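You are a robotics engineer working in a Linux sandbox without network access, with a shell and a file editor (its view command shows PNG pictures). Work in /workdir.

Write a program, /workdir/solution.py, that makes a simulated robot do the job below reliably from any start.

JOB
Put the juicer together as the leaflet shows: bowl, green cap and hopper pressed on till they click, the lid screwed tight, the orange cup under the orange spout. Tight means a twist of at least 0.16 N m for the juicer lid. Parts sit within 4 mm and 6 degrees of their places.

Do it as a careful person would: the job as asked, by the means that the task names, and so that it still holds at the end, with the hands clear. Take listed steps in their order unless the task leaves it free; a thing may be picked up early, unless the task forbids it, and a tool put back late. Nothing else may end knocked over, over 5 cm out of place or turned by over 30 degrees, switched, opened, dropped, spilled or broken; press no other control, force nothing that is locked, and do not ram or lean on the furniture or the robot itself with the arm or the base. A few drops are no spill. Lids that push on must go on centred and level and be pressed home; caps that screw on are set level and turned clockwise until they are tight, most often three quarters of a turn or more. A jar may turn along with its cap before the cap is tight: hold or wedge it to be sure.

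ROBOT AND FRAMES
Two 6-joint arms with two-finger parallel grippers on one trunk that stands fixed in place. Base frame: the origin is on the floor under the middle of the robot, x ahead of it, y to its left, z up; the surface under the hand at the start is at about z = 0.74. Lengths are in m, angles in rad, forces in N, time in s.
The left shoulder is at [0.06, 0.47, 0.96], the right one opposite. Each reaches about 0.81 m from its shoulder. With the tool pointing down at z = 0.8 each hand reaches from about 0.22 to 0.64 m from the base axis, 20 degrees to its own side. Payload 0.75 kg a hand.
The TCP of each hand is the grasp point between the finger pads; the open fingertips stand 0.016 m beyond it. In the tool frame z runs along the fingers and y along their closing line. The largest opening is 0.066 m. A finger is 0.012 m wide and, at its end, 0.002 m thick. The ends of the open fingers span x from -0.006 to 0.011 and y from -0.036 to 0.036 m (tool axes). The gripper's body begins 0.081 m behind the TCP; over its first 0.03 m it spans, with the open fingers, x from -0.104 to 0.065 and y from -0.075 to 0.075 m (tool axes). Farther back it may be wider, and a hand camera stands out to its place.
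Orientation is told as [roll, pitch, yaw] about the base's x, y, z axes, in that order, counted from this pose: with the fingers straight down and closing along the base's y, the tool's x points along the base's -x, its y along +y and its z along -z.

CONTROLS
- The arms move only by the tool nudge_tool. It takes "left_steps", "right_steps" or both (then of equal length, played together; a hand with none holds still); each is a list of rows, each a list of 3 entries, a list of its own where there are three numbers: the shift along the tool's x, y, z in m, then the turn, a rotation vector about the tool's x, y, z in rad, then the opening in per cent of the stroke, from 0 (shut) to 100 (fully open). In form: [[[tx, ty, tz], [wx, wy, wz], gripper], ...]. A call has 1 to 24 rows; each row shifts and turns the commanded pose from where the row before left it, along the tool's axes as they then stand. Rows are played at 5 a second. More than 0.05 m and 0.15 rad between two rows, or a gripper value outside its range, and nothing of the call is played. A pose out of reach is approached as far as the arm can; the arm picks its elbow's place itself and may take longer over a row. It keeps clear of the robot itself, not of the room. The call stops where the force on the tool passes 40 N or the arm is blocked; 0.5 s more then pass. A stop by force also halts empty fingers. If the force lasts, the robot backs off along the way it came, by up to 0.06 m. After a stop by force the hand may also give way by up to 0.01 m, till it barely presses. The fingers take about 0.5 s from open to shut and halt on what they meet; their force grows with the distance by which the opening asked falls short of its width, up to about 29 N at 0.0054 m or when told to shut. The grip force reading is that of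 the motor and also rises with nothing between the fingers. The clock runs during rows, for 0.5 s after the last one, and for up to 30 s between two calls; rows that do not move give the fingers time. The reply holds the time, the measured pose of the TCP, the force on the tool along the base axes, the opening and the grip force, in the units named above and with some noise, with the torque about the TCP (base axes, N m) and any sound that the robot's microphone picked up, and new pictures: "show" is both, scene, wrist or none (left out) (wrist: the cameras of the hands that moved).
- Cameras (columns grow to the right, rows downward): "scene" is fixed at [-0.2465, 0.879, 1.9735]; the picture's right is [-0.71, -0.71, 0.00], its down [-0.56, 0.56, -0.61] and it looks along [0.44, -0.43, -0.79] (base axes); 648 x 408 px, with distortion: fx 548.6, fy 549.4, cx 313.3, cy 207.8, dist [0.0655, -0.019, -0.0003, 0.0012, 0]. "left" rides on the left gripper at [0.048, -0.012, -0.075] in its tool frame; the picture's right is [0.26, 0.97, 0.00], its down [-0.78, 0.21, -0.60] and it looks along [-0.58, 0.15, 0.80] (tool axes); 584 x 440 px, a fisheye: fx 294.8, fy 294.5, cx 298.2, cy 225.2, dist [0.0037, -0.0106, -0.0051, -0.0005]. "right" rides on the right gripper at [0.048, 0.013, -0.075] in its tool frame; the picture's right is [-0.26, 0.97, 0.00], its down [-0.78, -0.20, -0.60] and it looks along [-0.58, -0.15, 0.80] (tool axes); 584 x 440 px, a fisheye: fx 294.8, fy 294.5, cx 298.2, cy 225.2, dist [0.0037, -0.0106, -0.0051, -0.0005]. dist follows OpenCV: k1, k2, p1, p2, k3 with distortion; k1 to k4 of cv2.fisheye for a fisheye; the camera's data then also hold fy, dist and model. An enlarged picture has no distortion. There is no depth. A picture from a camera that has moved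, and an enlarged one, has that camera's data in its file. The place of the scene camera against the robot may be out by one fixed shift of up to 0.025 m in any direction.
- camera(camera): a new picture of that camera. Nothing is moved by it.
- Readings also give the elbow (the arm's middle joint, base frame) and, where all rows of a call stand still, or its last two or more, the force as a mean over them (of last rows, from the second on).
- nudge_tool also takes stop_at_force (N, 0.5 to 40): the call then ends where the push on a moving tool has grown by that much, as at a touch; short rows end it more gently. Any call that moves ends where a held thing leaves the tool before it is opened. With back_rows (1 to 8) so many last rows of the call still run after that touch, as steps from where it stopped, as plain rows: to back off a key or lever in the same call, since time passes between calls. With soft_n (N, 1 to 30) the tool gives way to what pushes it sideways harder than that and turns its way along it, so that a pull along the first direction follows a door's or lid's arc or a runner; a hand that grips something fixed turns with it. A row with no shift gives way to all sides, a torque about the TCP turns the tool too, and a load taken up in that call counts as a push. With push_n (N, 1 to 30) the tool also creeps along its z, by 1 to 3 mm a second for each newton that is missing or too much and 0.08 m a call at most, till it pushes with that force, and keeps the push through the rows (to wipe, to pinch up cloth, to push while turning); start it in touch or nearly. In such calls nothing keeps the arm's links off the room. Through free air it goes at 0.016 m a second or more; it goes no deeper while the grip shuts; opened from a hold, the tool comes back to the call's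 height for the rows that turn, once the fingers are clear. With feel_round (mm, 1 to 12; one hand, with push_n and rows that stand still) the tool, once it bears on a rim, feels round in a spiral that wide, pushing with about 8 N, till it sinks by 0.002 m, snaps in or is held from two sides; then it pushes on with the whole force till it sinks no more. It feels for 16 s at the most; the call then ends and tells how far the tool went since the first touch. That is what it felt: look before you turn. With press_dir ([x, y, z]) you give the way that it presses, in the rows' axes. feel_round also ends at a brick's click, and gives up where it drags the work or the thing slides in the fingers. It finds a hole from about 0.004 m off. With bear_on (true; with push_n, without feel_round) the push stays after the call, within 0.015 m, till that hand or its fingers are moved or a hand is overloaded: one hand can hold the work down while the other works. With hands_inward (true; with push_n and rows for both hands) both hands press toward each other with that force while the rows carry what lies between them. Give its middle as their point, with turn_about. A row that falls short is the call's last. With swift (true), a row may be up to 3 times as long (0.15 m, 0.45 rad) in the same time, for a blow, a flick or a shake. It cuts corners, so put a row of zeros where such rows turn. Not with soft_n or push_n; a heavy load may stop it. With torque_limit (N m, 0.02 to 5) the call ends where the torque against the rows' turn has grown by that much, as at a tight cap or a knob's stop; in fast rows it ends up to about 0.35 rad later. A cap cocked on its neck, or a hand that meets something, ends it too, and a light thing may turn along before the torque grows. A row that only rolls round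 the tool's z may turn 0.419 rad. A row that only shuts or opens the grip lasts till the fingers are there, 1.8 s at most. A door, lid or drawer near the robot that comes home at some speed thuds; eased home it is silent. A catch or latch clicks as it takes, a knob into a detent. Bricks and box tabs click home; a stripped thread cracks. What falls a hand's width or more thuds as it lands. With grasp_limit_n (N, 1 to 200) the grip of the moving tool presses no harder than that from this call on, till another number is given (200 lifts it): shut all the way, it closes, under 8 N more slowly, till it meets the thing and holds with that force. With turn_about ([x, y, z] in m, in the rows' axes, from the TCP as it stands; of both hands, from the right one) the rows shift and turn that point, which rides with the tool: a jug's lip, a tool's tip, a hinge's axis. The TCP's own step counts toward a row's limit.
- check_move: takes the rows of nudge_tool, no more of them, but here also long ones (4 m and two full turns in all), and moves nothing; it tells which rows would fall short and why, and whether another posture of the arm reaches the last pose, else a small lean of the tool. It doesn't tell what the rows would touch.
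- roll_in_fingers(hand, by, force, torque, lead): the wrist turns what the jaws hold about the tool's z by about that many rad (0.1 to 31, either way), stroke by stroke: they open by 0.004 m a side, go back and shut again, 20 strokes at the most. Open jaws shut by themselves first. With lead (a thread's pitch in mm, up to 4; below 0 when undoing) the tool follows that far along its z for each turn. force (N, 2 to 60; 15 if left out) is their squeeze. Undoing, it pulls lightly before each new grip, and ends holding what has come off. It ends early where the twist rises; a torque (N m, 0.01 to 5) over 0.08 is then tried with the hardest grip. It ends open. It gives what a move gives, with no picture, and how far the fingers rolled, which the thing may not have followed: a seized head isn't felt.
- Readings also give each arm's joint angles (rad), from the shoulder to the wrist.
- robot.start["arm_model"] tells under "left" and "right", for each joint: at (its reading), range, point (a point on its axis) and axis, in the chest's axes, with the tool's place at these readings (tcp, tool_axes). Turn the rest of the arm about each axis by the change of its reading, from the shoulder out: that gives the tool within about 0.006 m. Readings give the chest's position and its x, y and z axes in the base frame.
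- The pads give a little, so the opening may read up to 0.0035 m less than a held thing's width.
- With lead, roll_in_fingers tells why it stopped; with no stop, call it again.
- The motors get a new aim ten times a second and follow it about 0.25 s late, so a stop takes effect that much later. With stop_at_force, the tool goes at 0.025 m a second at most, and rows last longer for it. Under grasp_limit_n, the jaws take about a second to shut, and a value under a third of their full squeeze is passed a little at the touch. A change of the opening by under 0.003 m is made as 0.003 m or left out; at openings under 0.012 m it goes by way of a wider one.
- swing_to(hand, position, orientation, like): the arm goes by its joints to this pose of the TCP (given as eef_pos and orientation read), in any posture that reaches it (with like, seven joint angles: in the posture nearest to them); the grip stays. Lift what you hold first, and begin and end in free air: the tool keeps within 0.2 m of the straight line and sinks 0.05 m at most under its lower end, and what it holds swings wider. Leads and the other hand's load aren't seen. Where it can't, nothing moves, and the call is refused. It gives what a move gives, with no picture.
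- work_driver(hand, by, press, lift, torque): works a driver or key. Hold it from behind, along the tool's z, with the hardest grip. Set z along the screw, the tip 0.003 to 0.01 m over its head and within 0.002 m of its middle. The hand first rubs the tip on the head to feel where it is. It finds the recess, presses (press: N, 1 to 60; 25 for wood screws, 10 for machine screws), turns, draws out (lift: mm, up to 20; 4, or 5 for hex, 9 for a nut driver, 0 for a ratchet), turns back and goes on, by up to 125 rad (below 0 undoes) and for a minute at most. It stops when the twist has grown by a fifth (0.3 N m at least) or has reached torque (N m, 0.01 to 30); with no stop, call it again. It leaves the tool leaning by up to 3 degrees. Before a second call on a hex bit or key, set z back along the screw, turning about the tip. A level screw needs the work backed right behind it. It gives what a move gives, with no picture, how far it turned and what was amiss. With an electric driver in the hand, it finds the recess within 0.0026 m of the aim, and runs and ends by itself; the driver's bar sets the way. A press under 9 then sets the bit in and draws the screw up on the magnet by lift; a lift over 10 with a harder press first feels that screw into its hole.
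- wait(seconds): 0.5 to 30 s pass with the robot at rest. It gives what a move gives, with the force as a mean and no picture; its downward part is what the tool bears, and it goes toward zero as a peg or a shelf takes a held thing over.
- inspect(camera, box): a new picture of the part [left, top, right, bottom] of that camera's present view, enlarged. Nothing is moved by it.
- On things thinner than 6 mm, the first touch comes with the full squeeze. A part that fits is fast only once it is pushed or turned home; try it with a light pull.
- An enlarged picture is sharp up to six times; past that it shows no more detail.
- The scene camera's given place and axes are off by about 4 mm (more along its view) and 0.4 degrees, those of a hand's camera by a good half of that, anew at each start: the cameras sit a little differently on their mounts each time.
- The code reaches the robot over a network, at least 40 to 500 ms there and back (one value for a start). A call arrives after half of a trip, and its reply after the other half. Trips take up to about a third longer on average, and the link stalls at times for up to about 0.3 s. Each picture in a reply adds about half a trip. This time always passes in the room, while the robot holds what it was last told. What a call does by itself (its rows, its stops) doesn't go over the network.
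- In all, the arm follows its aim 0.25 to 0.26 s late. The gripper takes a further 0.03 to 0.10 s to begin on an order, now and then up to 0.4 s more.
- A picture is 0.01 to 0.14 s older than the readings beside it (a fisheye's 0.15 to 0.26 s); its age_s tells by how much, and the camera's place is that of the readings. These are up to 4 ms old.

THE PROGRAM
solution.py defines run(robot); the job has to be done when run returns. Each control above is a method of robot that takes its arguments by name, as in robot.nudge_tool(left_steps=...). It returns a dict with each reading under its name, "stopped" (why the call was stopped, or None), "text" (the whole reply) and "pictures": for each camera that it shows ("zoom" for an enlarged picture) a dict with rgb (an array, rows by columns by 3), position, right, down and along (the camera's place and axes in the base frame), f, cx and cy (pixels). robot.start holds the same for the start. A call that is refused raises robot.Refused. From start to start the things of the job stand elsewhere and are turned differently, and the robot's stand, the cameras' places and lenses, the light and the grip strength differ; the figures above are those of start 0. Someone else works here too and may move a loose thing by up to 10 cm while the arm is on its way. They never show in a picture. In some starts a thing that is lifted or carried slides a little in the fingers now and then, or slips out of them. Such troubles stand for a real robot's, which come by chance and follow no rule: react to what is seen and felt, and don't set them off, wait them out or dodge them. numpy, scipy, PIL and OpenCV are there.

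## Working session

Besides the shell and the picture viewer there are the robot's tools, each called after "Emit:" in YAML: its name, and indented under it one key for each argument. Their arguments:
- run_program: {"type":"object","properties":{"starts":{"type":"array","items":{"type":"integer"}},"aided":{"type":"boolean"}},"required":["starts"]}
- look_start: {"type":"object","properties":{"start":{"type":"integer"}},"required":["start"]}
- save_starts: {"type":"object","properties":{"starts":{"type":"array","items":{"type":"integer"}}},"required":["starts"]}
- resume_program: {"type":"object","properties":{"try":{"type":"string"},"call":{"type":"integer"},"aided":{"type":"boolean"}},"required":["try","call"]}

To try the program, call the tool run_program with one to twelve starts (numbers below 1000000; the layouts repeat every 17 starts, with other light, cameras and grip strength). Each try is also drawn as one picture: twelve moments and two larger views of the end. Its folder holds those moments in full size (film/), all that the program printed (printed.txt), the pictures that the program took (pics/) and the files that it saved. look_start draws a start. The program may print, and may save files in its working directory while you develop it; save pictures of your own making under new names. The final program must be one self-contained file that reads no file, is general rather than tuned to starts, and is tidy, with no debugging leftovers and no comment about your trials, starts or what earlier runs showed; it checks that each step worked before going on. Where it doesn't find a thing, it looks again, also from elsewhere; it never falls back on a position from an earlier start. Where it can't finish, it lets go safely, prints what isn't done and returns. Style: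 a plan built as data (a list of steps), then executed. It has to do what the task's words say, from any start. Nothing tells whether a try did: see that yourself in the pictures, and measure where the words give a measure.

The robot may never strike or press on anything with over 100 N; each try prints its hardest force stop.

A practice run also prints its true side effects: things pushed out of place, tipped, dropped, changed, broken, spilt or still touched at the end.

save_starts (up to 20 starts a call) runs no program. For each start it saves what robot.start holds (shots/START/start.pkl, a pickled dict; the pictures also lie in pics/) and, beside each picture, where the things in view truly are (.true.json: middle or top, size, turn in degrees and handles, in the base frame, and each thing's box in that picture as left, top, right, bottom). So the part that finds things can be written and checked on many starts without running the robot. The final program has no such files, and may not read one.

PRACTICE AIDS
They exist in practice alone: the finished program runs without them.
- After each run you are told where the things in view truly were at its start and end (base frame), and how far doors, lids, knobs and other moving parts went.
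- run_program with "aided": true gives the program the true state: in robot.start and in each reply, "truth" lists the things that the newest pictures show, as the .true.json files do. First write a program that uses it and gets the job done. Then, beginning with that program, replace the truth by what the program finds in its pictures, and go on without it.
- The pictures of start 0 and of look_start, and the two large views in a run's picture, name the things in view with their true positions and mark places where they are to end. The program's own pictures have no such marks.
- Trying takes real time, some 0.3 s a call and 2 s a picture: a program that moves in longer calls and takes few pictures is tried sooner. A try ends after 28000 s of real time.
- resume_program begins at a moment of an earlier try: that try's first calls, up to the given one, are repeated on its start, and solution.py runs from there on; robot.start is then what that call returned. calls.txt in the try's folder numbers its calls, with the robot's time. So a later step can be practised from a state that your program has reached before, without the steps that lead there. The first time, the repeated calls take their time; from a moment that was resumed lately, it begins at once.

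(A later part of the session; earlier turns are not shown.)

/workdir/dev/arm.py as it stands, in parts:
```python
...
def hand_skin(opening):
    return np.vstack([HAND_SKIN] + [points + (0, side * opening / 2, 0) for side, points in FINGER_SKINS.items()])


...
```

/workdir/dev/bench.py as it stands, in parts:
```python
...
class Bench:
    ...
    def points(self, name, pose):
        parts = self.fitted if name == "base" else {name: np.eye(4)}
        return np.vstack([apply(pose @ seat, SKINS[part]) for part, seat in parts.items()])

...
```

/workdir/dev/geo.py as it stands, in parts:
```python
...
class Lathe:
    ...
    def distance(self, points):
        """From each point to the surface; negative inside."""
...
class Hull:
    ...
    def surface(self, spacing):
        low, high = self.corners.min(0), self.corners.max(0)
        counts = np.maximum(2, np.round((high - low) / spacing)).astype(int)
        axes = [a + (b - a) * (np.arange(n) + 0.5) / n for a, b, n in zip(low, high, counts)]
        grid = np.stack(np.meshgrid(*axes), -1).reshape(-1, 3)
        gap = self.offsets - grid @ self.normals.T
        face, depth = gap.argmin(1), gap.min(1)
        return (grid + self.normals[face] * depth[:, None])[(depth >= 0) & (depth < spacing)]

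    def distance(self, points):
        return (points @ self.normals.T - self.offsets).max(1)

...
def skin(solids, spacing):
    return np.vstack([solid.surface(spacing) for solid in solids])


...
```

```bash
cd /workdir/dev; cat arm.py bench.py
```

```text
from kin import *


# ----------------------------------------------------------------------- arms

STROKE = 0.066
GOOD = 0.3
FINGERS = {side: finger(side) for side in (-1, 1)}
FINGER_SKINS = {side: np.vstack([skin(solids, 0.009), solids[0].corners]) for side, solids in FINGERS.items()}
HAND_SKIN = np.vstack([np.vstack([solid.surface(0.016), solid.corners]) for solid in (
    box("black", (-20, 20), (-77, 77), (-101, -75)), box("black", (-105, -20), (-25, 25), (-140, -92)),
    box("black", (20, 70), (-32, 32), (-100, -72)))])

# How far each joint's command has to lead before the joint follows (rad), and the arm's stiffness (N/m).
FRICTION = np.array([0.002, 0.015, 0.007, 0.0022, 0.0035, 0.0026])
STIFFNESS = 2200


class Trouble(Exception):
    """A step did not go as it should."""


def hand_skin(opening):
    return np.vstack([HAND_SKIN] + [points + (0, side * opening / 2, 0) for side, points in FINGER_SKINS.items()])


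def between(a, b, step, swing):
    """Poses along the straight way from a (left out) to b."""
    w = rotvec(inv(a) @ b)
    n = max(1, int(np.ceil(max(np.linalg.norm(b[:3, 3] - a[:3, 3]) / step, np.linalg.norm(w) / swing))))
    return [frame((b[:3, 3] - a[:3, 3]) * s) @ a @ frame(w=w * s) for s in np.arange(1, n + 1) / n]


def raised(T, height):
    return frame(UP * height) @ T


def backed(T, distance):
    return T @ frame((0, 0, -distance))


def enlarge(robot, camera, points, least):
    """An enlarged picture of the points, which are given in the camera's frame."""
    lens = robot.start["pictures"][camera]
    size = np.array(lens["rgb"].shape[1::-1])
    angle = np.arctan2(np.hypot(points[:, 0], points[:, 1]), points[:, 2])
    if lens["model"] == "fisheye":
        radius, low, high = angle, size / 2 - 215, size / 2 + 215
    else:
        slope = np.tan(np.minimum(angle, 0.9))
        radius, low, high = slope * (1 + lens["dist"][0] * slope ** 2), np.zeros(2), size
    pixels = unit(points[:, :2]) * radius[:, None] * lens["f"] + (lens["cx"], lens["cy"])
    middle, half = (pixels.max(0) + pixels.min(0)) / 2, np.maximum(np.ptp(pixels, axis=0), least) / 2
    corners = np.r_[np.clip(middle - half, low, high - least), np.clip(middle + half, low + least, high)]
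    return View(robot.inspect(camera=camera, box=corners.astype(int).tolist())["pictures"]["zoom"])


class Scene:
    """The fixed camera."""

    def __init__(self, robot):
        self.robot = robot
        self.camera = camera_pose(robot.start["pictures"]["scene"])
        self.slack = 0.015

    @property
    def unsure(self):
        return doubt(self.camera, (0.001, 0.001, self.slack), 0.002)

    def correct(self, camera):
        self.camera, self.slack = camera, 0.003

    def look(self, points):
        return enlarge(self.robot, "scene", apply(inv(self.camera), points), 70)

    def blockers(self):
        return []


class Arm:
    """One arm: where its tool truly is, what its camera sees, and moves that allow for its soft joints."""

    def __init__(self, robot, hand):
        self.robot, self.hand = robot, hand
        self.linkage = Linkage(robot.start, hand)
        self.mount = inv(read_pose(robot.start, hand)) @ camera_pose(robot.start["pictures"][hand])
        self.calibrated = False
        self.reply = robot.start
        self.heard = []
        self.opening = STROKE
        self.lead, self.heading = np.zeros(6), np.zeros(6)
        self.shift, self.skew, self.fixed_at = np.zeros(3), np.eye(3), None
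        self.load, self.hold = None, None

    # Where the tool is.

    @property
    def angles(self):
        mirror = -1 if self.hand == "left" else 1
        read = np.delete(self.reply[self.hand + "_joint angles"], 2) * [mirror, 1, 1, mirror, 1, mirror]
        exact = self.linkage.angles(read_pose(self.reply, self.hand))
        return exact if np.abs(exact - read).max() < 0.02 else read

    @property
    def pose(self):
        return self.true(read_pose(self.reply, self.hand))

    @property
    def camera(self):
        return self.pose @ self.mount

    @property
    def width(self):
        return self.reply[self.hand + "_gripper_width"]

    @property
    def unsure(self):
        """The doubt about the tool's pose, which grows with the way since a picture last fixed it."""
        way = 3 if self.fixed_at is None else min(np.linalg.norm(self.angles - self.fixed_at), 1.3)
        return doubt(backed(self.pose, 0.03), min(0.0015 + 0.003 * way, 0.007), 0.006 + 0.018 * way)

    def waist(self, read):
        x, y, _ = backed(read, self.linkage.hand)[:3, 3] - self.linkage.shoulder
        return turn(np.arctan2(y, x))[:3, :3]

    def true(self, read):
        """The tool's pose for a pose that is read; the error of the readings swings round with the waist."""
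        R = self.waist(read)
        T = frame(R @ self.shift) @ read
        T[:3, :3] = R @ self.skew @ R.T @ T[:3, :3]
        return T

    def solve(self, T):
        """The joint readings at which the tool truly has the pose T."""
        read = T
        for _ in range(3):
            R = self.waist(read)
            read = frame(-R @ self.shift) @ T
            read[:3, :3] = R @ self.skew.T @ R.T @ T[:3, :3]
        return self.linkage.angles(read)

    def correct(self, camera):
        """Learns the error of the readings from the true pose of the hand's camera."""
        T, read = camera @ inv(self.mount), read_pose(self.reply, self.hand)
        R = self.waist(read)
        self.shift, self.skew = R.T @ (T[:3, 3] - read[:3, 3]), R.T @ T[:3, :3] @ read[:3, :3].T @ R
        self.fixed_at = self.angles

    # What its camera sees.

    def look(self, points):
        return enlarge(self.robot, self.hand, apply(inv(self.camera), points), 100)

    def fingers(self):
        return [(solids, frame((0, side * self.width / 2, 0))) for side, solids in FINGERS.items()]

    def blockers(self):
        """The fingers and their load, in the camera's frame."""
        return placed(self.fingers() + ([(SHAPES[self.load], self.hold)] if self.load else []), inv(self.mount))

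    def calibrate(self):
        """Finds the camera's true place on the hand from where it sees the empty fingertips."""
        tips = [(solids[:1], pose) for solids, pose in self.fingers()]
        view = self.look(apply(self.pose, [(x, side * (self.width / 2 + 0.014), z) for side in (-1, 1)
                                           for x, z in ((0.016, 0.02), (-0.012, -0.008))]))
        found = fit(view, tips, inv(self.mount), doubt(np.eye(4), 0.0025, 0.002))
        if found.score > 0.4:
            self.mount, self.calibrated = inv(found.pose), True

    def check_hold(self, shift=0.002, tilt=0.05):
        """Finds how the load lies in the fingers; tells whether it was seen there."""
        eye, skin_points = inv(self.mount), apply(self.hold, SKINS[self.load])
        spread = 0.004 + 2 * shift
        view = self.look(apply(self.pose, np.vstack([skin_points + (x, x, 0) for x in (-spread, spread)])))
        cov = doubt(eye @ frame((0, 0, 0.01)), shift, tilt)
        found = fit(view, [(SHAPES[self.load], np.eye(4))], eye @ self.hold, cov, placed(self.fingers(), eye))
        if found.score >= GOOD:
            self.hold = self.mount @ found.pose
        return found.score >= GOOD

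    # How it moves.

    def body(self, opening):
        """Points on the hand and on its load, in the tool's frame."""
        return np.vstack([hand_skin(opening)] + ([apply(self.hold, SKINS[self.load])] if self.load else []))

    def clearance(self, q, things, body):
        """The least distance from the arm at q, with the points body on its tool, to the things."""
        return min(gap(apply(self.true(self.linkage.pose(q)), body), things),
                   gap(self.linkage.limb(q)[6:-1], things, 0.09) - 0.05)

    def row(self, step=np.eye(4)):
        return [step[:3, 3].tolist(), rotvec(step).tolist(), round(100 * self.opening / STROKE, 1)]

    def nudge(self, rows, **options):
        """Plays the rows; tells why they were stopped, if they were."""
        self.reply = self.robot.nudge_tool(**{self.hand + "_steps": rows}, **options)
        self.heard += [sound for sound in ("snap", "pop") if sound in str(self.reply.get("heard"))]
        return self.reply["stopped"]

    def play(self, path, step, **options):
        """Runs through a list of joint readings, each command leading by the joint's friction."""
        start = at = self.angles
        aim, heading = start + self.lead, self.heading
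        last, rows = self.linkage.pose(aim), []
        for q in path:
            moves = np.abs(q - at) > 0.0009
            heading = np.where(moves, np.sign(q - at), heading)
            aim, at = np.where(moves, q + heading * FRICTION, aim), np.where(moves, q, at)
            for T in between(last, self.linkage.pose(aim), step, 0.145):
                rows.append(self.row(inv(last) @ T))
                last = T
        rows.append(self.row())
        for chunk in np.array_split(np.arange(len(rows)), -(-len(rows) // 24)):
            if self.nudge([rows[k] for k in chunk], **options):
                self.lead, self.heading = np.zeros(6), np.zeros(6)
                raise Trouble("the %s arm was stopped: %s" % (self.hand, self.reply["stopped"]))
        now = self.angles
        went = (np.abs(now - start) > 0.002) & (np.abs(aim - now) > 0.3 * FRICTION) | (np.abs(at - start) > 0.1)
        self.lead = np.where(went, heading * FRICTION, np.clip(aim - now, -2 * FRICTION, 2 * FRICTION))
        self.heading = heading

    def straight(self, a, b, step):
        return [self.solve(T) for T in between(a, b, step, 0.1)]

    def line(self, T, step=0.02, **options):
        self.play(self.straight(self.pose, T, step), 1.5 * step, **options)

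    def settle(self, T, within=0.0007):
        """Moves the tool to T and corrects what friction leaves over."""
        for _ in range(4):
            self.line(T)
            if np.linalg.norm((self.pose[:3, 3] - T[:3, 3]) * (1, 1, 0.3)) < within:
                break

    def sweep(self, a, b):
        """Joint readings at even steps along the straight joint move from a (left out) to b."""
        poses = [self.linkage.pose(q) for q in np.linspace(a, b, 7)]
        steps = [inv(P) @ Q for P, Q in zip(poses, poses[1:])]
        n = int(6 * max(max(np.linalg.norm(S[:3, 3]) / 0.04, np.linalg.norm(rotvec(S)) / 0.13) for S in steps)) + 1
        return list(np.linspace(a, b, n + 1)[1:])

    def above(self, q, height):
        """Joint readings on the way up from q until the tool is at that height, drawn in as far as reach demands."""
        T, path = self.linkage.pose(q), [q]
        inward = -0.01 * np.array([np.cos(q[0]), np.sin(q[0]), 0])
        while T[2, 3] < height - 0.003:
            T = raised(T, min(height - T[2, 3], 0.035))
            for _ in range(8):
                higher = self.linkage.angles(T)
                if self.linkage.strain(np.r_[higher[:5], 0]) < np.inf and np.abs(higher - path[-1]).max() < 1:
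                    break
                T = frame(inward) @ T
            else:
                break
            path.append(higher)
        return path

    def travel(self, goal, things, floor):
        """Goes to the joint readings goal: up, across with hand and load over the height floor, and down."""
        here, body = self.angles, self.body(max(self.opening, self.width))
        ends = [self.linkage.pose(q) for q in (here, goal)]
        wanted = 0.8 * min(self.clearance(q, things, body) for q in (here, goal)) - 0.001
        hang = max(T[2, 3] - apply(T, body)[:, 2].min() for T in ends)
        heights = [0] * int(np.linalg.norm(ends[0][:2, 3] - ends[1][:2, 3]) < 0.05)
        ways = []
        for height in heights + list(floor + hang + np.arange(0, 0.3, 0.04)):
            up, down = self.above(here, height), self.above(goal, height)
            path = up[1:] + self.sweep(up[-1], down[-1]) + down[-2::-1]
            ways.append((min(self.clearance(q, things, body) for q in path), path))
            if ways[-1][0] >= wanted:
                break
        room, path = max(ways, key=lambda way: way[0])
        if room < min(wanted, 0.006):
            raise Trouble("there is no free way for the %s arm" % self.hand)
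        self.play(path, 0.049)

    def push(self, force, rows, **options):
        """Creeps straight down until the tool presses with that force."""
        stopped = self.nudge([self.row()] * rows, push_n=force, press_dir=(-self.pose[2, :3]).tolist(), **options)
        self.take_up_strain()
        return stopped

    def take_up_strain(self):
        """Notes that the command lies beyond the tool by as much as the tool presses down."""
        depth = max(self.reply[self.hand + "_wrist_force"][2] - 3, 0) / STIFFNESS
        self.lead = self.heading * FRICTION + self.solve(raised(self.pose, -depth)) - self.solve(self.pose)

    def grip(self, opening, **options):
        self.opening = opening
        self.nudge([self.row()] * 2, **options)
from arm import *


# ---------------------------------------------------------------------- bench

PLATFORM_X = 0.2
ROOM = [([box("wood", (0, 1200), (-1200, 1500), (700, 740)),
          box("black", (-300, PLATFORM_X / MM), (-620, 620), (740, 835))]
         + [Lathe("black", [(0, 835), (95, 835), (95, 900), (55, 900), (55, 1000), (0, 1000)], (60, y))
            for y in (-470, 470)], np.eye(4))]
TURNS = np.radians(np.arange(0, 360, 15))

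# Places over which a hand looks for what the scene camera doesn't show.
LOOKOUTS = [("left", 0.42, 0.3), ("right", 0.42, -0.1), ("left", 0.42, 0.65), ("right", 0.42, -0.35), ("left", 0.36, 0.05)]


def table_doubt(name, pose, shift, yaw):
    """The doubt about a thing that can only have slid and turned on the table."""
    upright = name in ROUND and abs(pose[2, 2]) > 0.99
    return doubt(frame(pose[:3, 3]), (shift, shift, 0), (0, 0, 0 if upright else yaw))


def explain(eye, pose, own, found):
    """Where a fit puts a thing, once its share of the surprise has been told from the eye's."""
    return moved(pose, own @ np.linalg.solve(own + eye.unsure, difference(eye.camera @ found.pose, pose)))


class Bench:
    """Where everything is, as far as the cameras have told."""

    def __init__(self, robot):
        self.scene, self.left, self.right = Scene(robot), Arm(robot, "left"), Arm(robot, "right")
        self.poses = {}
        self.fitted = {"base": np.eye(4)}
        self.missing = list(SHAPES)
        self.sighted = set()
        self.area = None

    # What stands where.

    def group(self, name):
        """A part, or the base with all that is fitted to it, in its own frame."""
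        return [(SHAPES[part], seat) for part, seat in (self.fitted if name == "base" else {name: np.eye(4)}).items()]

    def points(self, name, pose):
        parts = self.fitted if name == "base" else {name: np.eye(4)}
        return np.vstack([apply(pose @ seat, SKINS[part]) for part, seat in parts.items()])

    def things(self, *but):
        return [thing for name, pose in self.poses.items() if name not in but for thing in placed(self.group(name), pose)]

    def obstacles(self, *but):
        return self.things(*but) + ROOM

    def top(self):
        """The height of the juicer so far."""
        return self.points("base", np.eye(4))[:, 2].max()

    def lose(self, name):
        if name not in self.missing:
            self.missing.append(name)
        return Trouble("the %s is not where it was" % name)

    # Moving about.

    def travel(self, arm, goal):
        arm.travel(goal, self.obstacles(), TABLE_Z + self.top() + 0.02)

    def hover(self, arm, x, y, height):
        """Brings the hand, pointing down, as nearly over that place as it reaches."""
        way = np.array([x, y]) - arm.linkage.shoulder[:2]
        tool = frame((*(arm.linkage.shoulder[:2] + unit(way) * min(np.linalg.norm(way), 0.5)), 0.9),
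                     (0, 0, np.arctan2(way[1], way[0]))) @ DOWN
        self.travel(arm, arm.above(arm.solve(tool), height)[-1])

    def park(self, arm, choice=0):
        """Folds an arm away, to the side on which it hides least from the scene camera, or to the other."""
        eye = self.scene.camera[:3, 3]
        rays = unit(table_grid((0.22, -0.42), (0.68, 0.8), 0.04) - eye)
        swing, stance = 1.55, frame((0.25, 0, 0)) @ DOWN
        if arm.load:
            swing, stance = 1.0, frame((0.38, 0, 0)) @ turn(-arm.angles[0]) @ frame(-arm.pose[:3, 3]) @ arm.pose
        parks = []
        for waist in (-swing, swing):
            tool = frame((*arm.linkage.shoulder[:2], 1.1), (0, 0, waist)) @ stance
            q = arm.linkage.angles(tool)
            hidden = np.linalg.norm(np.cross(rays[:, None], arm.linkage.limb(q) - eye), axis=2).min(1) < 0.08
            parks.append((hidden.mean() + 0.03 * (waist * arm.linkage.shoulder[1] > 0), waist, q))
        goal = sorted(parks)[choice][2]
        if np.abs(goal - arm.angles).max() > 0.15:
            self.travel(arm, goal)

    # Looking.

    def match(self, eye, name, pose, own, view=None):
        """Fits a thing, expected at pose with the doubt own, to a picture from the eye."""
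        back = inv(eye.camera)
        if view is None:
            points = self.points(name, pose)[::5]
            spread = 0.008 + 2 * np.sqrt(carried(own + eye.unsure, inv(pose))[:2, :2].trace() / 2)
            view = eye.look(np.vstack([points + (x, y, 0) for x in (-spread, spread) for y in (-spread, spread)]))
        blockers = eye.blockers() + placed(self.things(name, *self.missing), back)
        return fit(view, self.group(name), back @ pose, carried(eye.unsure + own, back), blockers), view

    def sight(self, arm, name, shift=0.001, yaw=0.01, view=None):
        """Finds a thing with the hand's camera, and from it the hand's true pose; gives the picture, or None."""
        pose = self.poses[name]
        own = table_doubt(name, pose, shift, yaw)
        found, view = self.match(arm, name, pose, own, view)
        if found.score < GOOD:
            return None
        self.poses[name] = explain(arm, pose, own, found)
        arm.correct(self.poses[name] @ inv(found.pose))
        error = self.poses[name][:3, 3] - pose[:3, 3]
        if name not in self.sighted and np.linalg.norm(error) < 0.03:
            for other in set(self.poses) - self.sighted - {name}:
                share = np.exp(-np.sum((self.poses[other] - pose)[:2, 3] ** 2) / 0.3 ** 2)
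                self.poses[other] = frame(error * share) @ self.poses[other]
        self.sighted.add(name)
        return view

    def scan(self, eye):
        """Looks over the table for what is missing: by colour first, then by shape in a close view."""
        view = eye.look(np.vstack([table_grid(*WORK_AREA, 0.1) + UP * z for z in (0, 0.15)]))
        maps = paint_maps(view, eye.camera)
        for name in list(self.missing):
            stances = [np.eye(4)] if name in ROUND else [turn(a) for a in TURNS]
            known, tried = self.things(*self.missing), []
            for colour, pose in likely_places(view, eye.camera, maps, self.group(name), stances):
                if colour < 0.25 or len(tried) == 6 or any(item[0] > colour * 0.7 for item in tried):
                    break
                fresh = all(np.abs(difference(inv(item[1]) @ pose, np.eye(4)) / np.repeat([0.025, 0.5], 3)).max() > 1
                            for item in tried)
                if fresh and gap(self.points(name, pose)[::3], known) > -0.002:
                    own = table_doubt(name, pose, 0.007, 0.13)
                    found, _ = self.match(eye, name, pose, own)
                    tried.append((colour * found.score, pose, own, found))
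            _, pose, own, found = max(tried, key=lambda item: item[0], default=(0, 0, 0, None))
            if found and found.score > 0.4:
                self.poses[name] = explain(eye, pose, own, found)
                self.missing.remove(name)
                self.sighted.discard(name)
                if name == "base" or eye is not self.scene:
                    eye.correct(self.poses[name] @ inv(found.pose))

    def survey(self):
        """Finds all that is missing: with the scene camera, past the arms either way, then with the hands' cameras."""
        for choice in (0, 1):
            if self.missing:
                self.park(self.left, choice)
                self.park(self.right, choice)
                self.scan(self.scene)
        for hand, x, y in LOOKOUTS:
            arm, other = (self.left, self.right) if hand == "left" else (self.right, self.left)
            if set(self.missing) - {"leaflet"}:
                self.park(other)
                self.hover(arm, x, y, 1.08)
                self.scan(arm)
        self.missing = [name for name in self.missing if name != "leaflet"]
        if self.missing:
            raise Trouble("not found: " + ", ".join(self.missing))

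    def anchor(self):
        """Ties the scene camera to the left hand's view of the base, and settles which end of the base is which."""
        arm, before = self.left, self.poses["base"]
        arm.opening = 0.05
        self.hover(arm, *before[:2, 3], 1.02)
        arm.calibrate()
        own = table_doubt("base", before, 0.016, 0.04)
        found, view = self.match(arm, "base", before, own)
        if self.match(arm, "base", before @ turn(np.pi), own, view)[0].score > found.score:
            self.poses["base"] = before @ turn(np.pi)
        self.sighted.add("base")
        if not self.sight(arm, "base", 0.016, 0.04, view):
            raise self.lose("base")
        error = frame(self.poses["base"][:3, 3] - before[:3, 3])
        self.scene.camera = error @ self.scene.camera
        self.poses = {name: pose if name == "base" else error @ pose for name, pose in self.poses.items()}
        self.area = ConvexHull([pose[:2, 3] for name, pose in self.poses.items() if name != "leaflet"]).equations
```

```bash
cd /workdir/dev; cat plan.py job.py
```

```text
from bench import *


# --------------------------------------------------------------------- grasps

Grip = namedtuple("Grip", "offset height lean width opening force")
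Move = namedtuple("Move", "cost arm grasp target")
TILTS = np.radians([0, 12, -12, 24, -24, 36, -36])
PAD = np.array([0.002, 0, 0.011])
DETOUR = 1.5

# Where the TCP goes on each part (mm from its axis and over its foot), how its wall leans there (rad),
# how thick it is, how far the fingers open for it (mm), and how hard they may squeeze (N).
GRIPS = {
    "juice cup": Grip(0, 71, 0, 57, 66, 200),
    "pulp cup": Grip(0, 71, 0, 57, 66, 200),
    "bowl": Grip(56.5, 52, 0, 3, 22, 200),
    "cap": Grip(0, 21, 0, 22, 40, 9),
    "wiper": Grip(47.2, 75.5, 0, 5.8, 22, 200),
    "strainer": Grip(44.7, 90, 0, 8.5, 24, 200),
    "auger": Grip(0, 91, 0, 19.4, 36, 200),
    "lid": Grip(0, 86, 0, 46, 66, 200),
    "hopper": Grip(42.9, 33, 0.709, 2.3, 16, 200),
    "pusher": Grip(0, 84, 0, 25, 42, 200),
}


def grasp_of(grip, side, tilt):
    """A tool pose in the part's frame; the pads' middle stays at the same place for every tilt."""
    T = frame(np.array([0, side * grip.offset, grip.height]) * MM, (-side * grip.lean, 0, 0)) @ DOWN
    return T @ frame(PAD * UP, (0, tilt, 0)) @ frame(-PAD)


def withdrawn(tool, height):
    """The tool, drawn back along its fingers until their tips are at that height."""
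    return backed(tool, (height - apply(tool, (0, 0, 0.016))[2]) / max(-tool[2, 2], 0.5))


def pick_poses(name, source, grasp):
    """The grasp, the near and far places to look from, and the lift."""
    top, tool = apply(source, SKINS[name])[:, 2].max(), source @ grasp
    near = withdrawn(tool, top + 0.014)
    return [tool, near, raised(near, max(0.03, TABLE_Z + 0.1 - top)), raised(tool, 0.04)]


def place_poses(tool, entry):
    """The seat, the place to look from, and the retreat."""
    return [tool, raised(tool, entry + 0.03), withdrawn(tool, apply(tool, (0, 0, 0.016))[2] + 0.04)]


def best_way(arm, ways, things, opening, touched):
    """The cheapest of the ways (lists of tool poses) that the arm can go freely: its cost and its number."""
    body, strains = hand_skin(opening), []
    for way in ways:
        strain = arm.linkage.strain(arm.solve(way[0])) if way[0][2, 2] < -0.4 else np.inf
        strains.append(max(arm.linkage.strain(arm.solve(T)) for T in way) if strain < np.inf else strain)
    best = (np.inf, 0)
    for k in np.argsort(strains):
        if strains[k] >= best[0]:
            break
        room = min(arm.clearance(arm.solve(T), things, body) for T in ways[k])
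        if room > 0.002 and gap(apply(ways[k][0], body), touched) > 0.001:
            best = min(best, (strains[k] + 2 * max(1 - room / 0.018, 0) ** 2, k))
    return best


def plan_place(bench, arm, name, grasp, target, entry, keyed):
    """The best way to put a part, held in that grasp, at the pose target, turned at will unless it is keyed."""
    targets = [target @ turn(a) for a in (TURNS[:1] if keyed else TURNS)]
    ways = [place_poses(T @ grasp, entry) for T in targets]
    cost, k = best_way(arm, ways, bench.obstacles(name), GRIPS[name].opening * MM, [])
    return Move(cost, arm, grasp, targets[k])


def plan_move(bench, arm, name, source, target, entry, keyed=False, upright=False):
    """The best way for one arm to take a part to the pose target, from the pose source or else from its own hold."""
    if source is None:
        move = plan_place(bench, arm, name, inv(arm.hold), target, entry, keyed)
        return move._replace(cost=np.inf) if upright and arm.hold[2, 2] > -0.99 else move
    grip, things, best = GRIPS[name], bench.obstacles(name), Move(np.inf, arm, None, None)
    for tilt in TILTS[:1] if upright else TILTS:
        for side in (1, -1) if grip.offset else (1,):
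            for turns in TURNS[:, None] if keyed else [TURNS]:
                cost = 5 * tilt ** 2
                if cost < best.cost:
                    grasps = [turn(a) @ grasp_of(grip, side, tilt) for a in turns]
                    take, k = best_way(arm, [pick_poses(name, source, grasp) for grasp in grasps], things,
                                       grip.opening * MM, [(SHAPES[name], source)])
                    if cost + take < best.cost:
                        move = plan_place(bench, arm, name, grasps[k], target, entry, keyed)
                        best = min(best, move._replace(cost=cost + take + move.cost), key=lambda move: move.cost)
    return best


def free_spots(bench, name, arm):
    """A few empty places on the table, among the parts, that the arm and the left arm reach with ease."""
    grid = table_grid((0.26, -0.2), (0.62, 0.8), 0.02)
    grid = grid[(grid[:, :2] @ bench.area[:, :2].T + bench.area[:, 2]).max(1) < 0]
    others = np.vstack([bench.points(other, pose) for other, pose in bench.poses.items() if other != name])
    room = np.minimum(cKDTree(others[:, :2]).query(grid[:, :2])[0], grid[:, 0] - PLATFORM_X)
    room -= np.linalg.norm(SKINS[name][:, :2], axis=1).max()
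    reach = np.array([np.linalg.norm(grid[:, :2] - a.linkage.shoulder[:2], axis=1) for a in (arm, bench.left)])
    cost = 3 * np.maximum(1 - room / 0.07, 0) ** 2 + (np.maximum(np.abs(reach - 0.41) - 0.09, 0) ** 2).sum(0) / 0.06 ** 2
    spots = []
    for k in np.argsort(cost):
        if len(spots) < 4 and room[k] > 0.02 and all(np.linalg.norm(grid[k] - spot) > 0.05 for spot in spots):
            spots.append(grid[k])
    return [frame(spot) for spot in spots]


def plan_route(bench, step, holder):
    """The next move for a step's part, and whether it ends at the seat rather than at a better place on the table."""
    name, seat = step.part, bench.poses["base"] @ step.seat
    options = dict(keyed=name not in ROUND, upright=step.fastening == "screw")
    source = None if holder else bench.poses[name]
    least, best, direct = np.inf, None, True
    if holder is not bench.right:
        best = plan_move(bench, bench.left, name, source, seat, step.entry, **options)
        least = best.cost
    for arm in [holder] if holder else [bench.right, bench.left]:
        for spot in free_spots(bench, name, arm) if least > DETOUR else []:
            first = plan_move(bench, arm, name, source, spot, 0.02)
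            if first.cost + DETOUR < least:
                second = plan_move(bench, bench.left, name, first.target, seat, step.entry, **options)
                if first.cost + second.cost + DETOUR < least:
                    least, best, direct = first.cost + second.cost + DETOUR, first, False
    if least == np.inf:
        raise Trouble("no arm can bring the %s to its place" % name)
    return best, direct


def plan_press(bench, name, height, opening):
    """The tool's pose on the base, with its fingertips on a fitted part at that height and on both sides of its axis."""
    spot = raised(bench.poses["base"] @ bench.fitted[name], height)
    best = (np.inf, None)
    for tilt in TILTS:
        if 5 * tilt ** 2 < best[0]:
            tools = [spot @ turn(a) @ DOWN @ frame(w=(0, tilt, 0)) @ frame((-0.003, 0, -0.0155)) for a in TURNS]
            cost, k = best_way(bench.left, [[raised(tool, 0.006), raised(tool, 0.03)] for tool in tools],
                               placed([(SHAPES[part], seat) for part, seat in bench.fitted.items() if part != name],
                                      bench.poses["base"]) + bench.obstacles("base"), opening, bench.things())
            best = min(best, (cost + 5 * tilt ** 2, tools[k]), key=lambda item: item[0])
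    if best[0] == np.inf:
        raise Trouble("the %s can't be pressed" % name)
    return inv(bench.poses["base"]) @ best[1]
from plan import *


# -------------------------------------------------------------------- the job

Step = namedtuple("Step", "part seat entry fastening")


def step_of(part, x, z, entry, fastening=None):
    return Step(part, frame((x * MM, 0, z * MM)), entry * MM, fastening)


# The leaflet's steps: each part's seat on the base, and how far over the seat it is free of the rest (mm).
PLAN = [
    step_of("juice cup", 118.1, 12, 7),
    step_of("pulp cup", -118.1, 12, 7),
    step_of("bowl", 0, 95.2, 30, "click"),
    step_of("cap", 92, 123, 9, "click"),
    step_of("wiper", 0, 100.3, 55),
    step_of("strainer", 0, 100.3, 25),
    step_of("auger", 0, 104, 22),
    step_of("lid", 0, 145.2, 10, "screw"),
    step_of("hopper", 0, 238.2, 12, "click"),
    step_of("pusher", 0, 208.2, 42),
]

# Where the fingertips press a part home: the height on it and their opening (mm).
PRESSES = {"bowl": (6, 30), "cap": (22, 8), "hopper": (15, 44)}
TWIST = 0.3
WRIST_END = 2.8


def holds(arm):
    """Tells whether the load is still in the fingers, and finds how it lies there."""
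    return arm.width > 0.0008 and (arm.check_hold() or arm.check_hold(0.006, 0.2))


def need_hold(arm):
    if not holds(arm):
        raise Trouble("the %s is not in the fingers as it should be" % arm.load)


def approach(arm, tool):
    """Goes the last stretch slowly, and backs off if something is in the way."""
    start = arm.pose
    for _ in range(3):
        try:
            return arm.line(tool, stop_at_force=12)
        except Trouble:
            if arm.reply[arm.hand + "_wrist_force"][2] > 9:
                break
    arm.line(start)
    raise Trouble("something is in the way of the fingers")


def pick(bench, move, name):
    """Takes up a part, unless it turns out to stand so far off that the move has to be planned anew."""
    arm, grip, planned = move.arm, GRIPS[name], bench.poses[name]

    def poses():
        return pick_poses(name, bench.poses[name], move.grasp)
    bench.park(bench.right if arm is bench.left else bench.left)
    arm.opening = grip.opening * MM
    bench.travel(arm, arm.solve(poses()[2]))
    if not arm.calibrated:
        arm.calibrate()
    if not bench.sight(arm, name, 0.011, 0.06):
        raise bench.lose(name)
    if np.abs(bench.poses[name] - planned)[:3, 3].max() > 0.02:
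        return
    arm.settle(poses()[1], 0.002)
    if not bench.sight(arm, name):
        raise bench.lose(name)
    arm.settle(poses()[1])
    approach(arm, poses()[0])
    arm.grip(0, grasp_limit_n=grip.force)
    arm.load, arm.hold = name, inv(arm.pose) @ bench.poses.pop(name)
    arm.line(raised(arm.pose, 0.04), 0.01)
    need_hold(arm)


def lower(arm, tool, **options):
    """Lets the load down as far as it goes; tells how far over the pose tool the hand stays."""
    height = arm.pose[2, 3] - tool[2, 3]
    while True:
        stopped = arm.push(6, int(np.clip(5 + height / 0.0025, 5, 24)), **options)
        before, height = height, arm.pose[2, 3] - tool[2, 3]
        if stopped or height < 0.003 or before - height < 0.03:
            return height


def let_go(arm):
    """Opens the fingers and draws them back; tells where the load was left."""
    pose = arm.pose @ arm.hold
    arm.grip(GRIPS[arm.load].opening * MM)
    arm.load = None
    arm.line(place_poses(arm.pose, 0)[2], 0.012)
    return pose


def set_down(bench, arm, target):
    name = arm.load
    bench.travel(arm, arm.solve(raised(target @ inv(arm.hold), 0.04)))
    need_hold(arm)
    arm.settle(raised(target @ inv(arm.hold), 0.018), 0.003)
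    lower(arm, raised(target @ inv(arm.hold), -0.01))
    pose = let_go(arm)
    bench.poses[name] = frame((*pose[:2, 3], TABLE_Z), (0, 0, yaw_of(pose)))
    bench.sighted.add(name)


def offer(bench, arm, step, seat):
    """Brings the load to just over its seat."""
    def over(height):
        return raised(bench.poses["base"] @ seat @ inv(arm.hold), height)
    clear = max(bench.top() + 0.025 - seat[2, 3], step.entry + 0.035)
    bench.travel(arm, arm.solve(over(clear)))
    need_hold(arm)
    if not bench.sight(arm, "base", 0.006, 0.04):
        raise bench.lose("base")
    arm.settle(over(max(clear - 0.02, step.entry + 0.015)), 0.002)
    arm.settle(over(step.entry + 0.015), 0.002)
    need_hold(arm)
    if not bench.sight(arm, "base"):
        arm.line(over(clear))
        raise bench.lose("base")
    arm.settle(over(step.entry + 0.012))
    arm.line(over(step.entry + 0.004))


def misfit(bench, arm, seat):
    """How far the load is from its seat: sideways and upward (m), and by its tilt (rad)."""
    arm.check_hold()
    error = inv(bench.poses["base"] @ seat) @ arm.pose @ arm.hold
    return np.linalg.norm(error[:2, 3]), error[2, 3], np.arccos(min(error[2, 2], 1))


def insert(bench, arm, step, seat):
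    """Lets the load into its seat, feeling for the way in if it catches."""
    allowed = {None: 0.0035, "click": 0.005, "screw": 0.007}[step.fastening]
    for options in ({}, dict(feel_round=4)):
        lower(arm, bench.poses["base"] @ seat @ inv(arm.hold), **options)
        aside, height, tilt = misfit(bench, arm, seat)
        if aside < 0.005 and height < allowed and tilt < 0.09:
            return
    arm.line(raised(arm.pose, step.entry + 0.03 - min(height, step.entry)), 0.01)
    raise Trouble("the %s doesn't go into its seat" % step.part)


def regrip(arm):
    """Turns the open hand back and takes the lid again, centred and gently so as not to pry the bowl loose."""
    held = arm.hold
    arm.grip(STROKE)
    lid = arm.pose @ held
    arm.play(arm.straight(arm.pose, lid @ turn(2.75) @ inv(held), 0.02)
             + arm.straight(lid @ turn(2.75) @ inv(held), lid @ turn(5.5) @ inv(held), 0.02), 0.03)
    arm.hold = inv(arm.pose) @ lid
    arm.check_hold()
    arm.settle(frame((arm.pose @ arm.hold)[:3, 3] - (arm.pose @ held)[:3, 3]) @ arm.pose)
    arm.grip(0, grasp_limit_n=5)
    arm.grip(0, grasp_limit_n=200)
    arm.hold = held


def screw(arm):
    """Turns the lid clockwise, pressing lightly, until the twist stops it twice running; tells how far it went."""
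    axis = apply(arm.hold, (0, 0, GRIPS[arm.load].height * MM - PAD[2])).tolist()
    turned, stops = 0, 0
    while stops < 2 and turned < 16:
        before, angle = arm.angles[5], 0.04 if stops else 0.1
        rows = min(int((WRIST_END + 0.1 - before) / angle), 8 if stops else 16)
        if rows < 3:
            regrip(arm)
            continue
        stopped = arm.nudge([arm.row(turn(angle))] * rows, push_n=6, torque_limit=TWIST, turn_about=axis)
        arm.take_up_strain()
        turned += arm.angles[5] - before
        stops = stops + 1 if stopped and "torque" in stopped else 0
    return turned if stops == 2 else None


def install(bench, arm, step, target):
    """Puts the load in its seat, screws it on if it is the lid, and lets go."""
    if step.fastening == "screw":
        target = target @ turn(arm.solve(target @ inv(arm.hold))[5] + WRIST_END - 0.1)
    seat = inv(bench.poses["base"]) @ target
    offer(bench, arm, step, seat)
    arm.heard.clear()
    insert(bench, arm, step, seat)
    if step.fastening == "screw":
        screw(arm)
    let_go(arm)
    bench.fitted[step.part] = seat


def seated(bench, name):
    """Looks whether a fitted part sits in its place."""
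    arm, view = bench.left, bench.sight(bench.left, "base", 0.002, 0.02)
    if view is None:
        raise bench.lose("base")
    eye = inv(arm.camera) @ bench.poses["base"]
    others = placed([(SHAPES[part], seat) for part, seat in bench.fitted.items() if part != name], eye)
    prior = eye @ bench.fitted[name]
    found = fit(view, [(SHAPES[name], np.eye(4))], prior, doubt(prior, 0.002, 0.03), arm.blockers() + others)
    error = inv(prior) @ found.pose
    return found.score >= GOOD and np.linalg.norm(error[:3, 3]) < 0.004 and error[2, 2] > np.cos(0.1)


def clicked(arm):
    return arm.heard[-1:] == ["snap"]


def press(bench, name):
    """Presses a part home with the fingertips, harder and harder until it clicks."""
    arm, (height, opening) = bench.left, np.multiply(PRESSES[name], MM)
    relative = plan_press(bench, name, height, opening)

    def over(distance):
        return raised(bench.poses["base"] @ relative, distance)
    arm.opening = opening
    clear = max(0.03, SKINS[name][:, 2].max() - height + 0.015)
    bench.travel(arm, arm.solve(over(clear)))
    if not bench.sight(arm, "base", 0.002, 0.02):
        raise bench.lose("base")
    arm.settle(over(0.016))
    arm.line(over(0.008))
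    for force, rows in ((8, 7), (15, 4), (22, 4), (28, 5), (30, 8)):
        if not clicked(arm):
            arm.push(force, rows)
    arm.line(over(clear))
    if not clicked(arm):
        raise Trouble("the %s did not click" % name)


def recover(bench):
    """Sorts out what the hands still hold after a trouble."""
    for arm in (bench.left, bench.right):
        if arm.load:
            arm.grip(0)
            if not holds(arm):
                bench.lose(arm.load)
                let_go(arm)


def advance(bench, step):
    """Takes the next action that a step needs; tells whether the step is done."""
    holder = next((arm for arm in (bench.left, bench.right) if arm.load), None)
    if bench.missing:
        if bench.area is not None:
            bench.scan(holder or bench.left)
        bench.survey()
    elif bench.area is None:
        bench.anchor()
    elif step.part not in bench.fitted:
        move, direct = plan_route(bench, step, holder)
        if not holder:
            pick(bench, move, step.part)
        elif direct:
            install(bench, holder, step, move.target)
        else:
            set_down(bench, holder, move.target)
    elif step.fastening == "click" and not clicked(bench.left):
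        press(bench, step.part)
    else:
        seated(bench, step.part)
        return True
    return False


def carry_out(bench, step):
    troubles = []
    for _ in range(30):
        try:
            if advance(bench, step):
                return
        except Trouble as trouble:
            print("%s: %s" % (step.part, trouble))
            troubles.append(trouble)
            recover(bench)
            if len(troubles) == 6:
                break
    raise Trouble("gave up")


def run(robot):
    bench = Bench(robot)
    todo = list(PLAN)
    try:
        while todo:
            carry_out(bench, todo[0])
            todo.pop(0)
    except Trouble as trouble:
        print("Not done (%s): %s" % (trouble, ", ".join(step.part for step in todo)))
    bench.park(bench.left)
```

```bash
cd /workdir/dev; cat dbg.py; cat /workdir/show.sh /workdir/mm.py; cat /workdir/solution.py; ls /workdir /workdir/runs
```

```text
import pickle, os, time, sys, numpy as np, cv2
import vis, arm as A, bench as B, plan as PL, job as J
from job import *
np.set_printoptions(linewidth=200,suppress=True,precision=1)
NAMES={'juicer base':'base','juice cup':'juice cup','pulp cup':'pulp cup','wiper frame':'wiper','juicer strainer':'strainer','juicer auger':'auger','food pusher':'pusher','juicer bowl':'bowl','drip stop cap':'cap','juicer lid':'lid','juicer hopper':'hopper','juicer leaflet':'leaflet'}
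def true_poses(things):
    out={}
    for t in things:
        n=NAMES.get(t['name'])
        if n:
            T=frame([*t['centre'][:2],t['foot_top_z'][0]],[0,0,np.radians(t['yaw'])])
            if n=='bowl': T=T@frame((-0.003,-0.0125,0))
            out[n]=T
    return out
def layout(k):
    import dl
    return true_poses(dl.truth(k).values())
def overlay(view,things,T,blockers=(),im=None,col=(0,255,255)):
    im=view.rgb[...,::-1].copy() if im is None else im
    px,_,_,_=outline(view,things,T,blockers)
    for u in np.round(px).astype(int): im[u[1],u[0]:u[0]+2]=col
    return im
def nameof(solids):
    return next((n for n,s in SHAPES.items() if s is solids),'tips')
LOG=[None]
def log(*a):
    if LOG[0]: print(*a,file=LOG[0],flush=True)
class Spy:
    def __init__(s,robot,n=0): s._r=robot; s.start=robot.start; s.Refused=robot.Refused; s.n=n; s.t=0; s.truth={}
    def __getattr__(s,k):
        def call(**kw):
            r=getattr(s._r,k)(**kw); s.n+=1; s.t=r.get('t',s.t)
            if 'truth' in r:
                for t in r['truth']:
                    n=NAMES.get(t['name']); old=s.truth.get(n); s.truth[n]=t
                    if old and n and np.linalg.norm(np.subtract(old['centre'],t['centre']))>0.008 and not any(a.load==n for a in (BENCH[0].left,BENCH[0].right)) and n not in BENCH[0].fitted or (old and n=='base' and np.linalg.norm(np.subtract(old['centre'],t['centre']))>0.004):
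                        log(f'   TRUTH {n} {old["centre"]} -> {t["centre"]} yaw {old["yaw"]}->{t["yaw"]} tilt {t["tilt"]}')
            std=('t:','left_','right_','chest ')
            extra=[l for l in r['text'].split('\n') if l and not l.startswith(std) and 'joints allow' not in l and 'stops so far' not in l] if k not in('inspect','camera') else []
            if extra or r['stopped']: log(f'   [{s.n} t={s.t}]',{a:b for a,b in kw.items() if 'steps' not in a and a not in('press_dir','turn_about')},' | '.join(extra)[:300])
            return r
        return call
SPY=[None]; BENCH=[None]; FITS=[]
_fit=vis.fit
def fit(view,things,prior,cov,blockers=()):
    f=_fit(view,things,prior,cov,blockers); n=SPY[0].n; name=nameof(things[0][0]); os.makedirs('o',exist_ok=True)
    d=inv(prior)@f.pose; who=sys._getframe(1).f_code.co_name; who=sys._getframe(2).f_code.co_name if who=='match' else who
    log(f'   [{n}] {who} {name} {f.score:.2f} n={f.count} d={d[:3,3]*1000} {np.degrees(rotvec(d))}')
    tag=f'o/{n:03d}_{who}_{name.replace(" ","")}'
    im=overlay(view,things,f.pose,blockers); cv2.imwrite(tag+'.jpg',im,[1,85])
    p=dict(view.picture); p['rgb']=cv2.imencode('.png',p['rgb'])[1]
    if f.score<0.45 and who!='scan':
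        pickle.dump(dict(pic=p,things=things,prior=prior,cov=cov,blockers=blockers,fit=tuple(f)),open(tag+'.pkl','wb'))
    return f
_init=View.__init__
def init(s,p): _init(s,p); s.picture=p
View.__init__=init
def snapshot(bench,tag,**more):
    spy=SPY[0]
    st=dict(n=spy.n,start=spy.start,more=more,bench={k:v for k,v in bench.__dict__.items() if k not in('robot','left','right','scene')},eyes={n:{k:v for k,v in getattr(bench,n).__dict__.items() if k!='robot'} for n in('left','right','scene')})
    st['start']={k:v for k,v in spy.start.items()}; st['start']['pictures']={c:dict(p,rgb=np.zeros(p['rgb'].shape[:2]+(0,),np.uint8)) for c,p in spy.start['pictures'].items()}
    for n in('left','right'): st['eyes'][n]['reply']={k:v for k,v in st['eyes'][n]['reply'].items() if k!='pictures'}
    os.makedirs('s',exist_ok=True); pickle.dump(st,open(f's/{spy.n:03d}.pkl','wb'))
def restore(robot,path):
    st=pickle.load(open(path,'rb')); spy=Spy(robot,st['n']); spy.start=st['start']; SPY[0]=spy
    b=Bench(spy); b.__dict__.update(st['bench'])
    for n,d in st['eyes'].items(): getattr(b,n).__dict__.update(d)
    BENCH[0]=b
    return b,st['more']
def wrap(mod,name,after=None):
    f=getattr(mod,name)
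    def g(*a,**k):
        t=time.process_time()
        r=f(*a,**k)
        log(f'  {name} [{SPY[0].n} t={SPY[0].t}] cpu {time.process_time()-t:.1f}', after(r,*a,**k) if after else '')
        return r
    setattr(mod,name,g)
def F(arm): return np.array(arm.reply[arm.hand+'_wrist_force'])
def errs(b):
    T=true_poses(SPY[0].truth.values()); return ' '.join(f"{n[:4]} {np.round((P-T[n])[:2,3]*1000).astype(int).tolist()}"+(f" {np.degrees(yaw_of(inv(T[n])@P)):.0f}d" if n not in ROUND else '') for n,P in b.poses.items() if n in T)
def instrument():
    LOG[0]=open('log.txt','w'); A.fit=B.fit=J.fit=fit
    wrap(J,'plan_route',lambda r,*a: f'{r[0].arm.hand} cost {r[0].cost:.2f} direct {r[1]} tilt {np.degrees(np.arccos(np.clip(-r[0].grasp[2,2],-1,1))):.0f} target {r[0].target[:3,3]*1000}')
    wrap(J,'lower',lambda r,arm,*a,**k: f'{r*1000:.1f} F {F(arm)} w {arm.width}')
    wrap(J,'misfit',lambda r,*a: f'{r[0]*1000:.1f} {r[1]*1000:.1f} {np.degrees(r[2]):.1f}')
    wrap(J,'screw',lambda r,*a: r); wrap(J,'regrip'); wrap(J,'seated',lambda r,b,n: f"{r} {SPY[0].truth.get(n,{}).get('foot_top_z','')}")
    wrap(J,'pick',lambda r,b,m,n: f'w {m.arm.width} f {m.arm.reply[m.arm.hand+"_finger_force"]}')
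    wrap(B.Bench,'scan',lambda r,b,e: f'missing {b.missing} '+errs(b)); wrap(B.Bench,'anchor',lambda r,b: errs(b))
    n=A.Arm.nudge
    def nudge(s,rows,**o):
        r=n(s,rows,**o)
        if 'torque_limit' in o or o.get('push_n',0)>7: log(f"    push {o['push_n']} z {s.pose[2,3]*1000:.1f} F {F(s)} q5 {s.angles[5]:.2f} Tz {s.reply[s.hand+'_wrist_torque'][2]}")
        return r
    A.Arm.nudge=nudge
    adv=J.advance
    def advance(b,step):
        BENCH[0]=b; snapshot(b,'',part=step.part); log(f'== {step.part} call {SPY[0].n} t={SPY[0].t}')
        try: return adv(b,step)
        except Trouble as e: log('!! TROUBLE',step.part,e); raise
    J.advance=advance
def run(robot,path=None):
    instrument()
    if path:
        b,more=restore(robot,path); k=[s.part for s in PLAN].index(more['part'])
        J.PLAN=PLAN[k:]; J.Bench=lambda r: b; J.run(SPY[0])
    else:
        SPY[0]=Spy(robot); J.run(SPY[0])
#!/bin/bash
sed -e "s/'press_dir': \[[^]]*\]//" $1/printed.txt | grep -v "^\['stopped" | cut -c1-${2:-260}
import sys, cv2, numpy as np
out=sys.argv[1]; n=int(sys.argv[2]); fs=sys.argv[3:]
ims=[cv2.imread(f) for f in fs]
h=max(i.shape[0] for i in ims); w=max(i.shape[1] for i in ims)
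P=[]
for i,f in zip(ims,fs):
    c=np.zeros((h,w,3),np.uint8); c[:i.shape[0],:i.shape[1]]=i
    cv2.putText(c,f.split('/')[-1][:-4],(3,14),0,0.5,(0,255,255),1); P.append(c)
while len(P)%n: P.append(P[0]*0)
cv2.imwrite(out,np.vstack([np.hstack(P[k:k+n]) for k in range(0,len(P),n)]))
import sys; sys.path.insert(0,'/workdir/dev')
import dbg
def run(robot): dbg.run(robot)
/workdir:
dev
mm.py
mont.py
pics
runs
shots
show.sh
solution.py
start0
v

/workdir/runs:
002_start1
003_start11
004_start11
005_start10
005_start12
005_start7
006_start12
006_start4
007_start12
007_start21
007_start4
008_start17
008_start18
008_start19
008_start20
008_start22
008_start23
008_start24
008_start25
008_start26
008_start27
008_start28
008_start29
009_start3
010_start3
011_start3
012_start3
013_start3
014_start3
015_start3
016_start3
017_start3
018_start3
019_start3
020_start3
```

```bash
cd /workdir/dev; python - <<'E'
s=open('geo.py').read()
s=s.replace("""        return (grid + self.normals[face] * depth[:, None])[(depth >= 0) & (depth < spacing)]
""","""        points = grid + self.normals[face] * depth[:, None]
        return points[(depth > -spacing / 3) & (depth < spacing) & (self.distance(points) < 1e-6)]
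""")
open('geo.py','w').write(s)
E
OMP_NUM_THREADS=1 python -c "
from job import *
print({k:len(v) for k,v in SKINS.items()}, len(hand_skin(0.03)), len(skin(SHAPES['leaflet'],0.02)))"
```

```text
{'base': 1582, 'juice cup': 251, 'pulp cup': 251, 'bowl': 560, 'cap': 23, 'wiper': 214, 'strainer': 243, 'auger': 98, 'lid': 403, 'hopper': 222, 'pusher': 119, 'leaflet': 836} 336 210
```

Emit:
run_program:
  starts: [3]
  aided: true

```text
start 3: the program ran to its end; ended at 592 s after 408 calls; force stops 0; side effects: none; picture: runs/021_start3/film.png
truly, at the start (base frame, m): juicer base middle [0.346, 0.349, 0.802], turned -4.0 degrees; juice cup middle [0.363, -0.088, 0.779], turned 126.0 degrees; pulp cup middle [0.238, -0.048, 0.779], turned 116.0 degrees; wiper frame middle [0.433, 0.764, 0.775], turned 45.0 degrees; juicer strainer middle [0.409, 0.091, 0.782], turned 107.0 degrees; juicer auger middle [0.282, 0.175, 0.787], turned -178.0 degrees; food pusher middle [0.383, 0.203, 0.786], turned 29.0 degrees; juicer bowl middle [0.255, 0.634, 0.77], turned 94.0 degrees; drip stop cap middle [0.452, 0.201, 0.751], turned -76.0 degrees; juicer lid middle [0.496, 0.551, 0.792], turned 107.0 degrees; juicer hopper middle [0.567, -0.096, 0.758], turned -133.0 degrees
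truly, at the end (base frame, m): juicer base middle [0.346, 0.349, 0.802], turned -4.0 degrees; juice cup middle [0.463, 0.341, 0.791], turned 34.0 degrees; pulp cup middle [0.228, 0.356, 0.791], turned 113.0 degrees; wiper frame middle [0.347, 0.346, 0.875], turned -18.0 degrees; juicer strainer middle [0.346, 0.347, 0.882], turned 129.0 degrees; juicer auger middle [0.348, 0.348, 0.891], turned -150.0 degrees; food pusher middle [0.347, 0.346, 0.994], turned 40.0 degrees; juicer bowl middle [0.351, 0.36, 0.865], turned -3.0 degrees; drip stop cap middle [0.439, 0.342, 0.874], turned -27.0 degrees; juicer lid middle [0.347, 0.348, 0.938], turned 43.0 degrees; juicer hopper middle [0.347, 0.348, 0.996], turned 2.0 degrees
hopper: the hopper is not in the fingers as it should be
hopper: the hopper is not in the fingers as it should be
hopper: the hopper doesn't go into its seat
```

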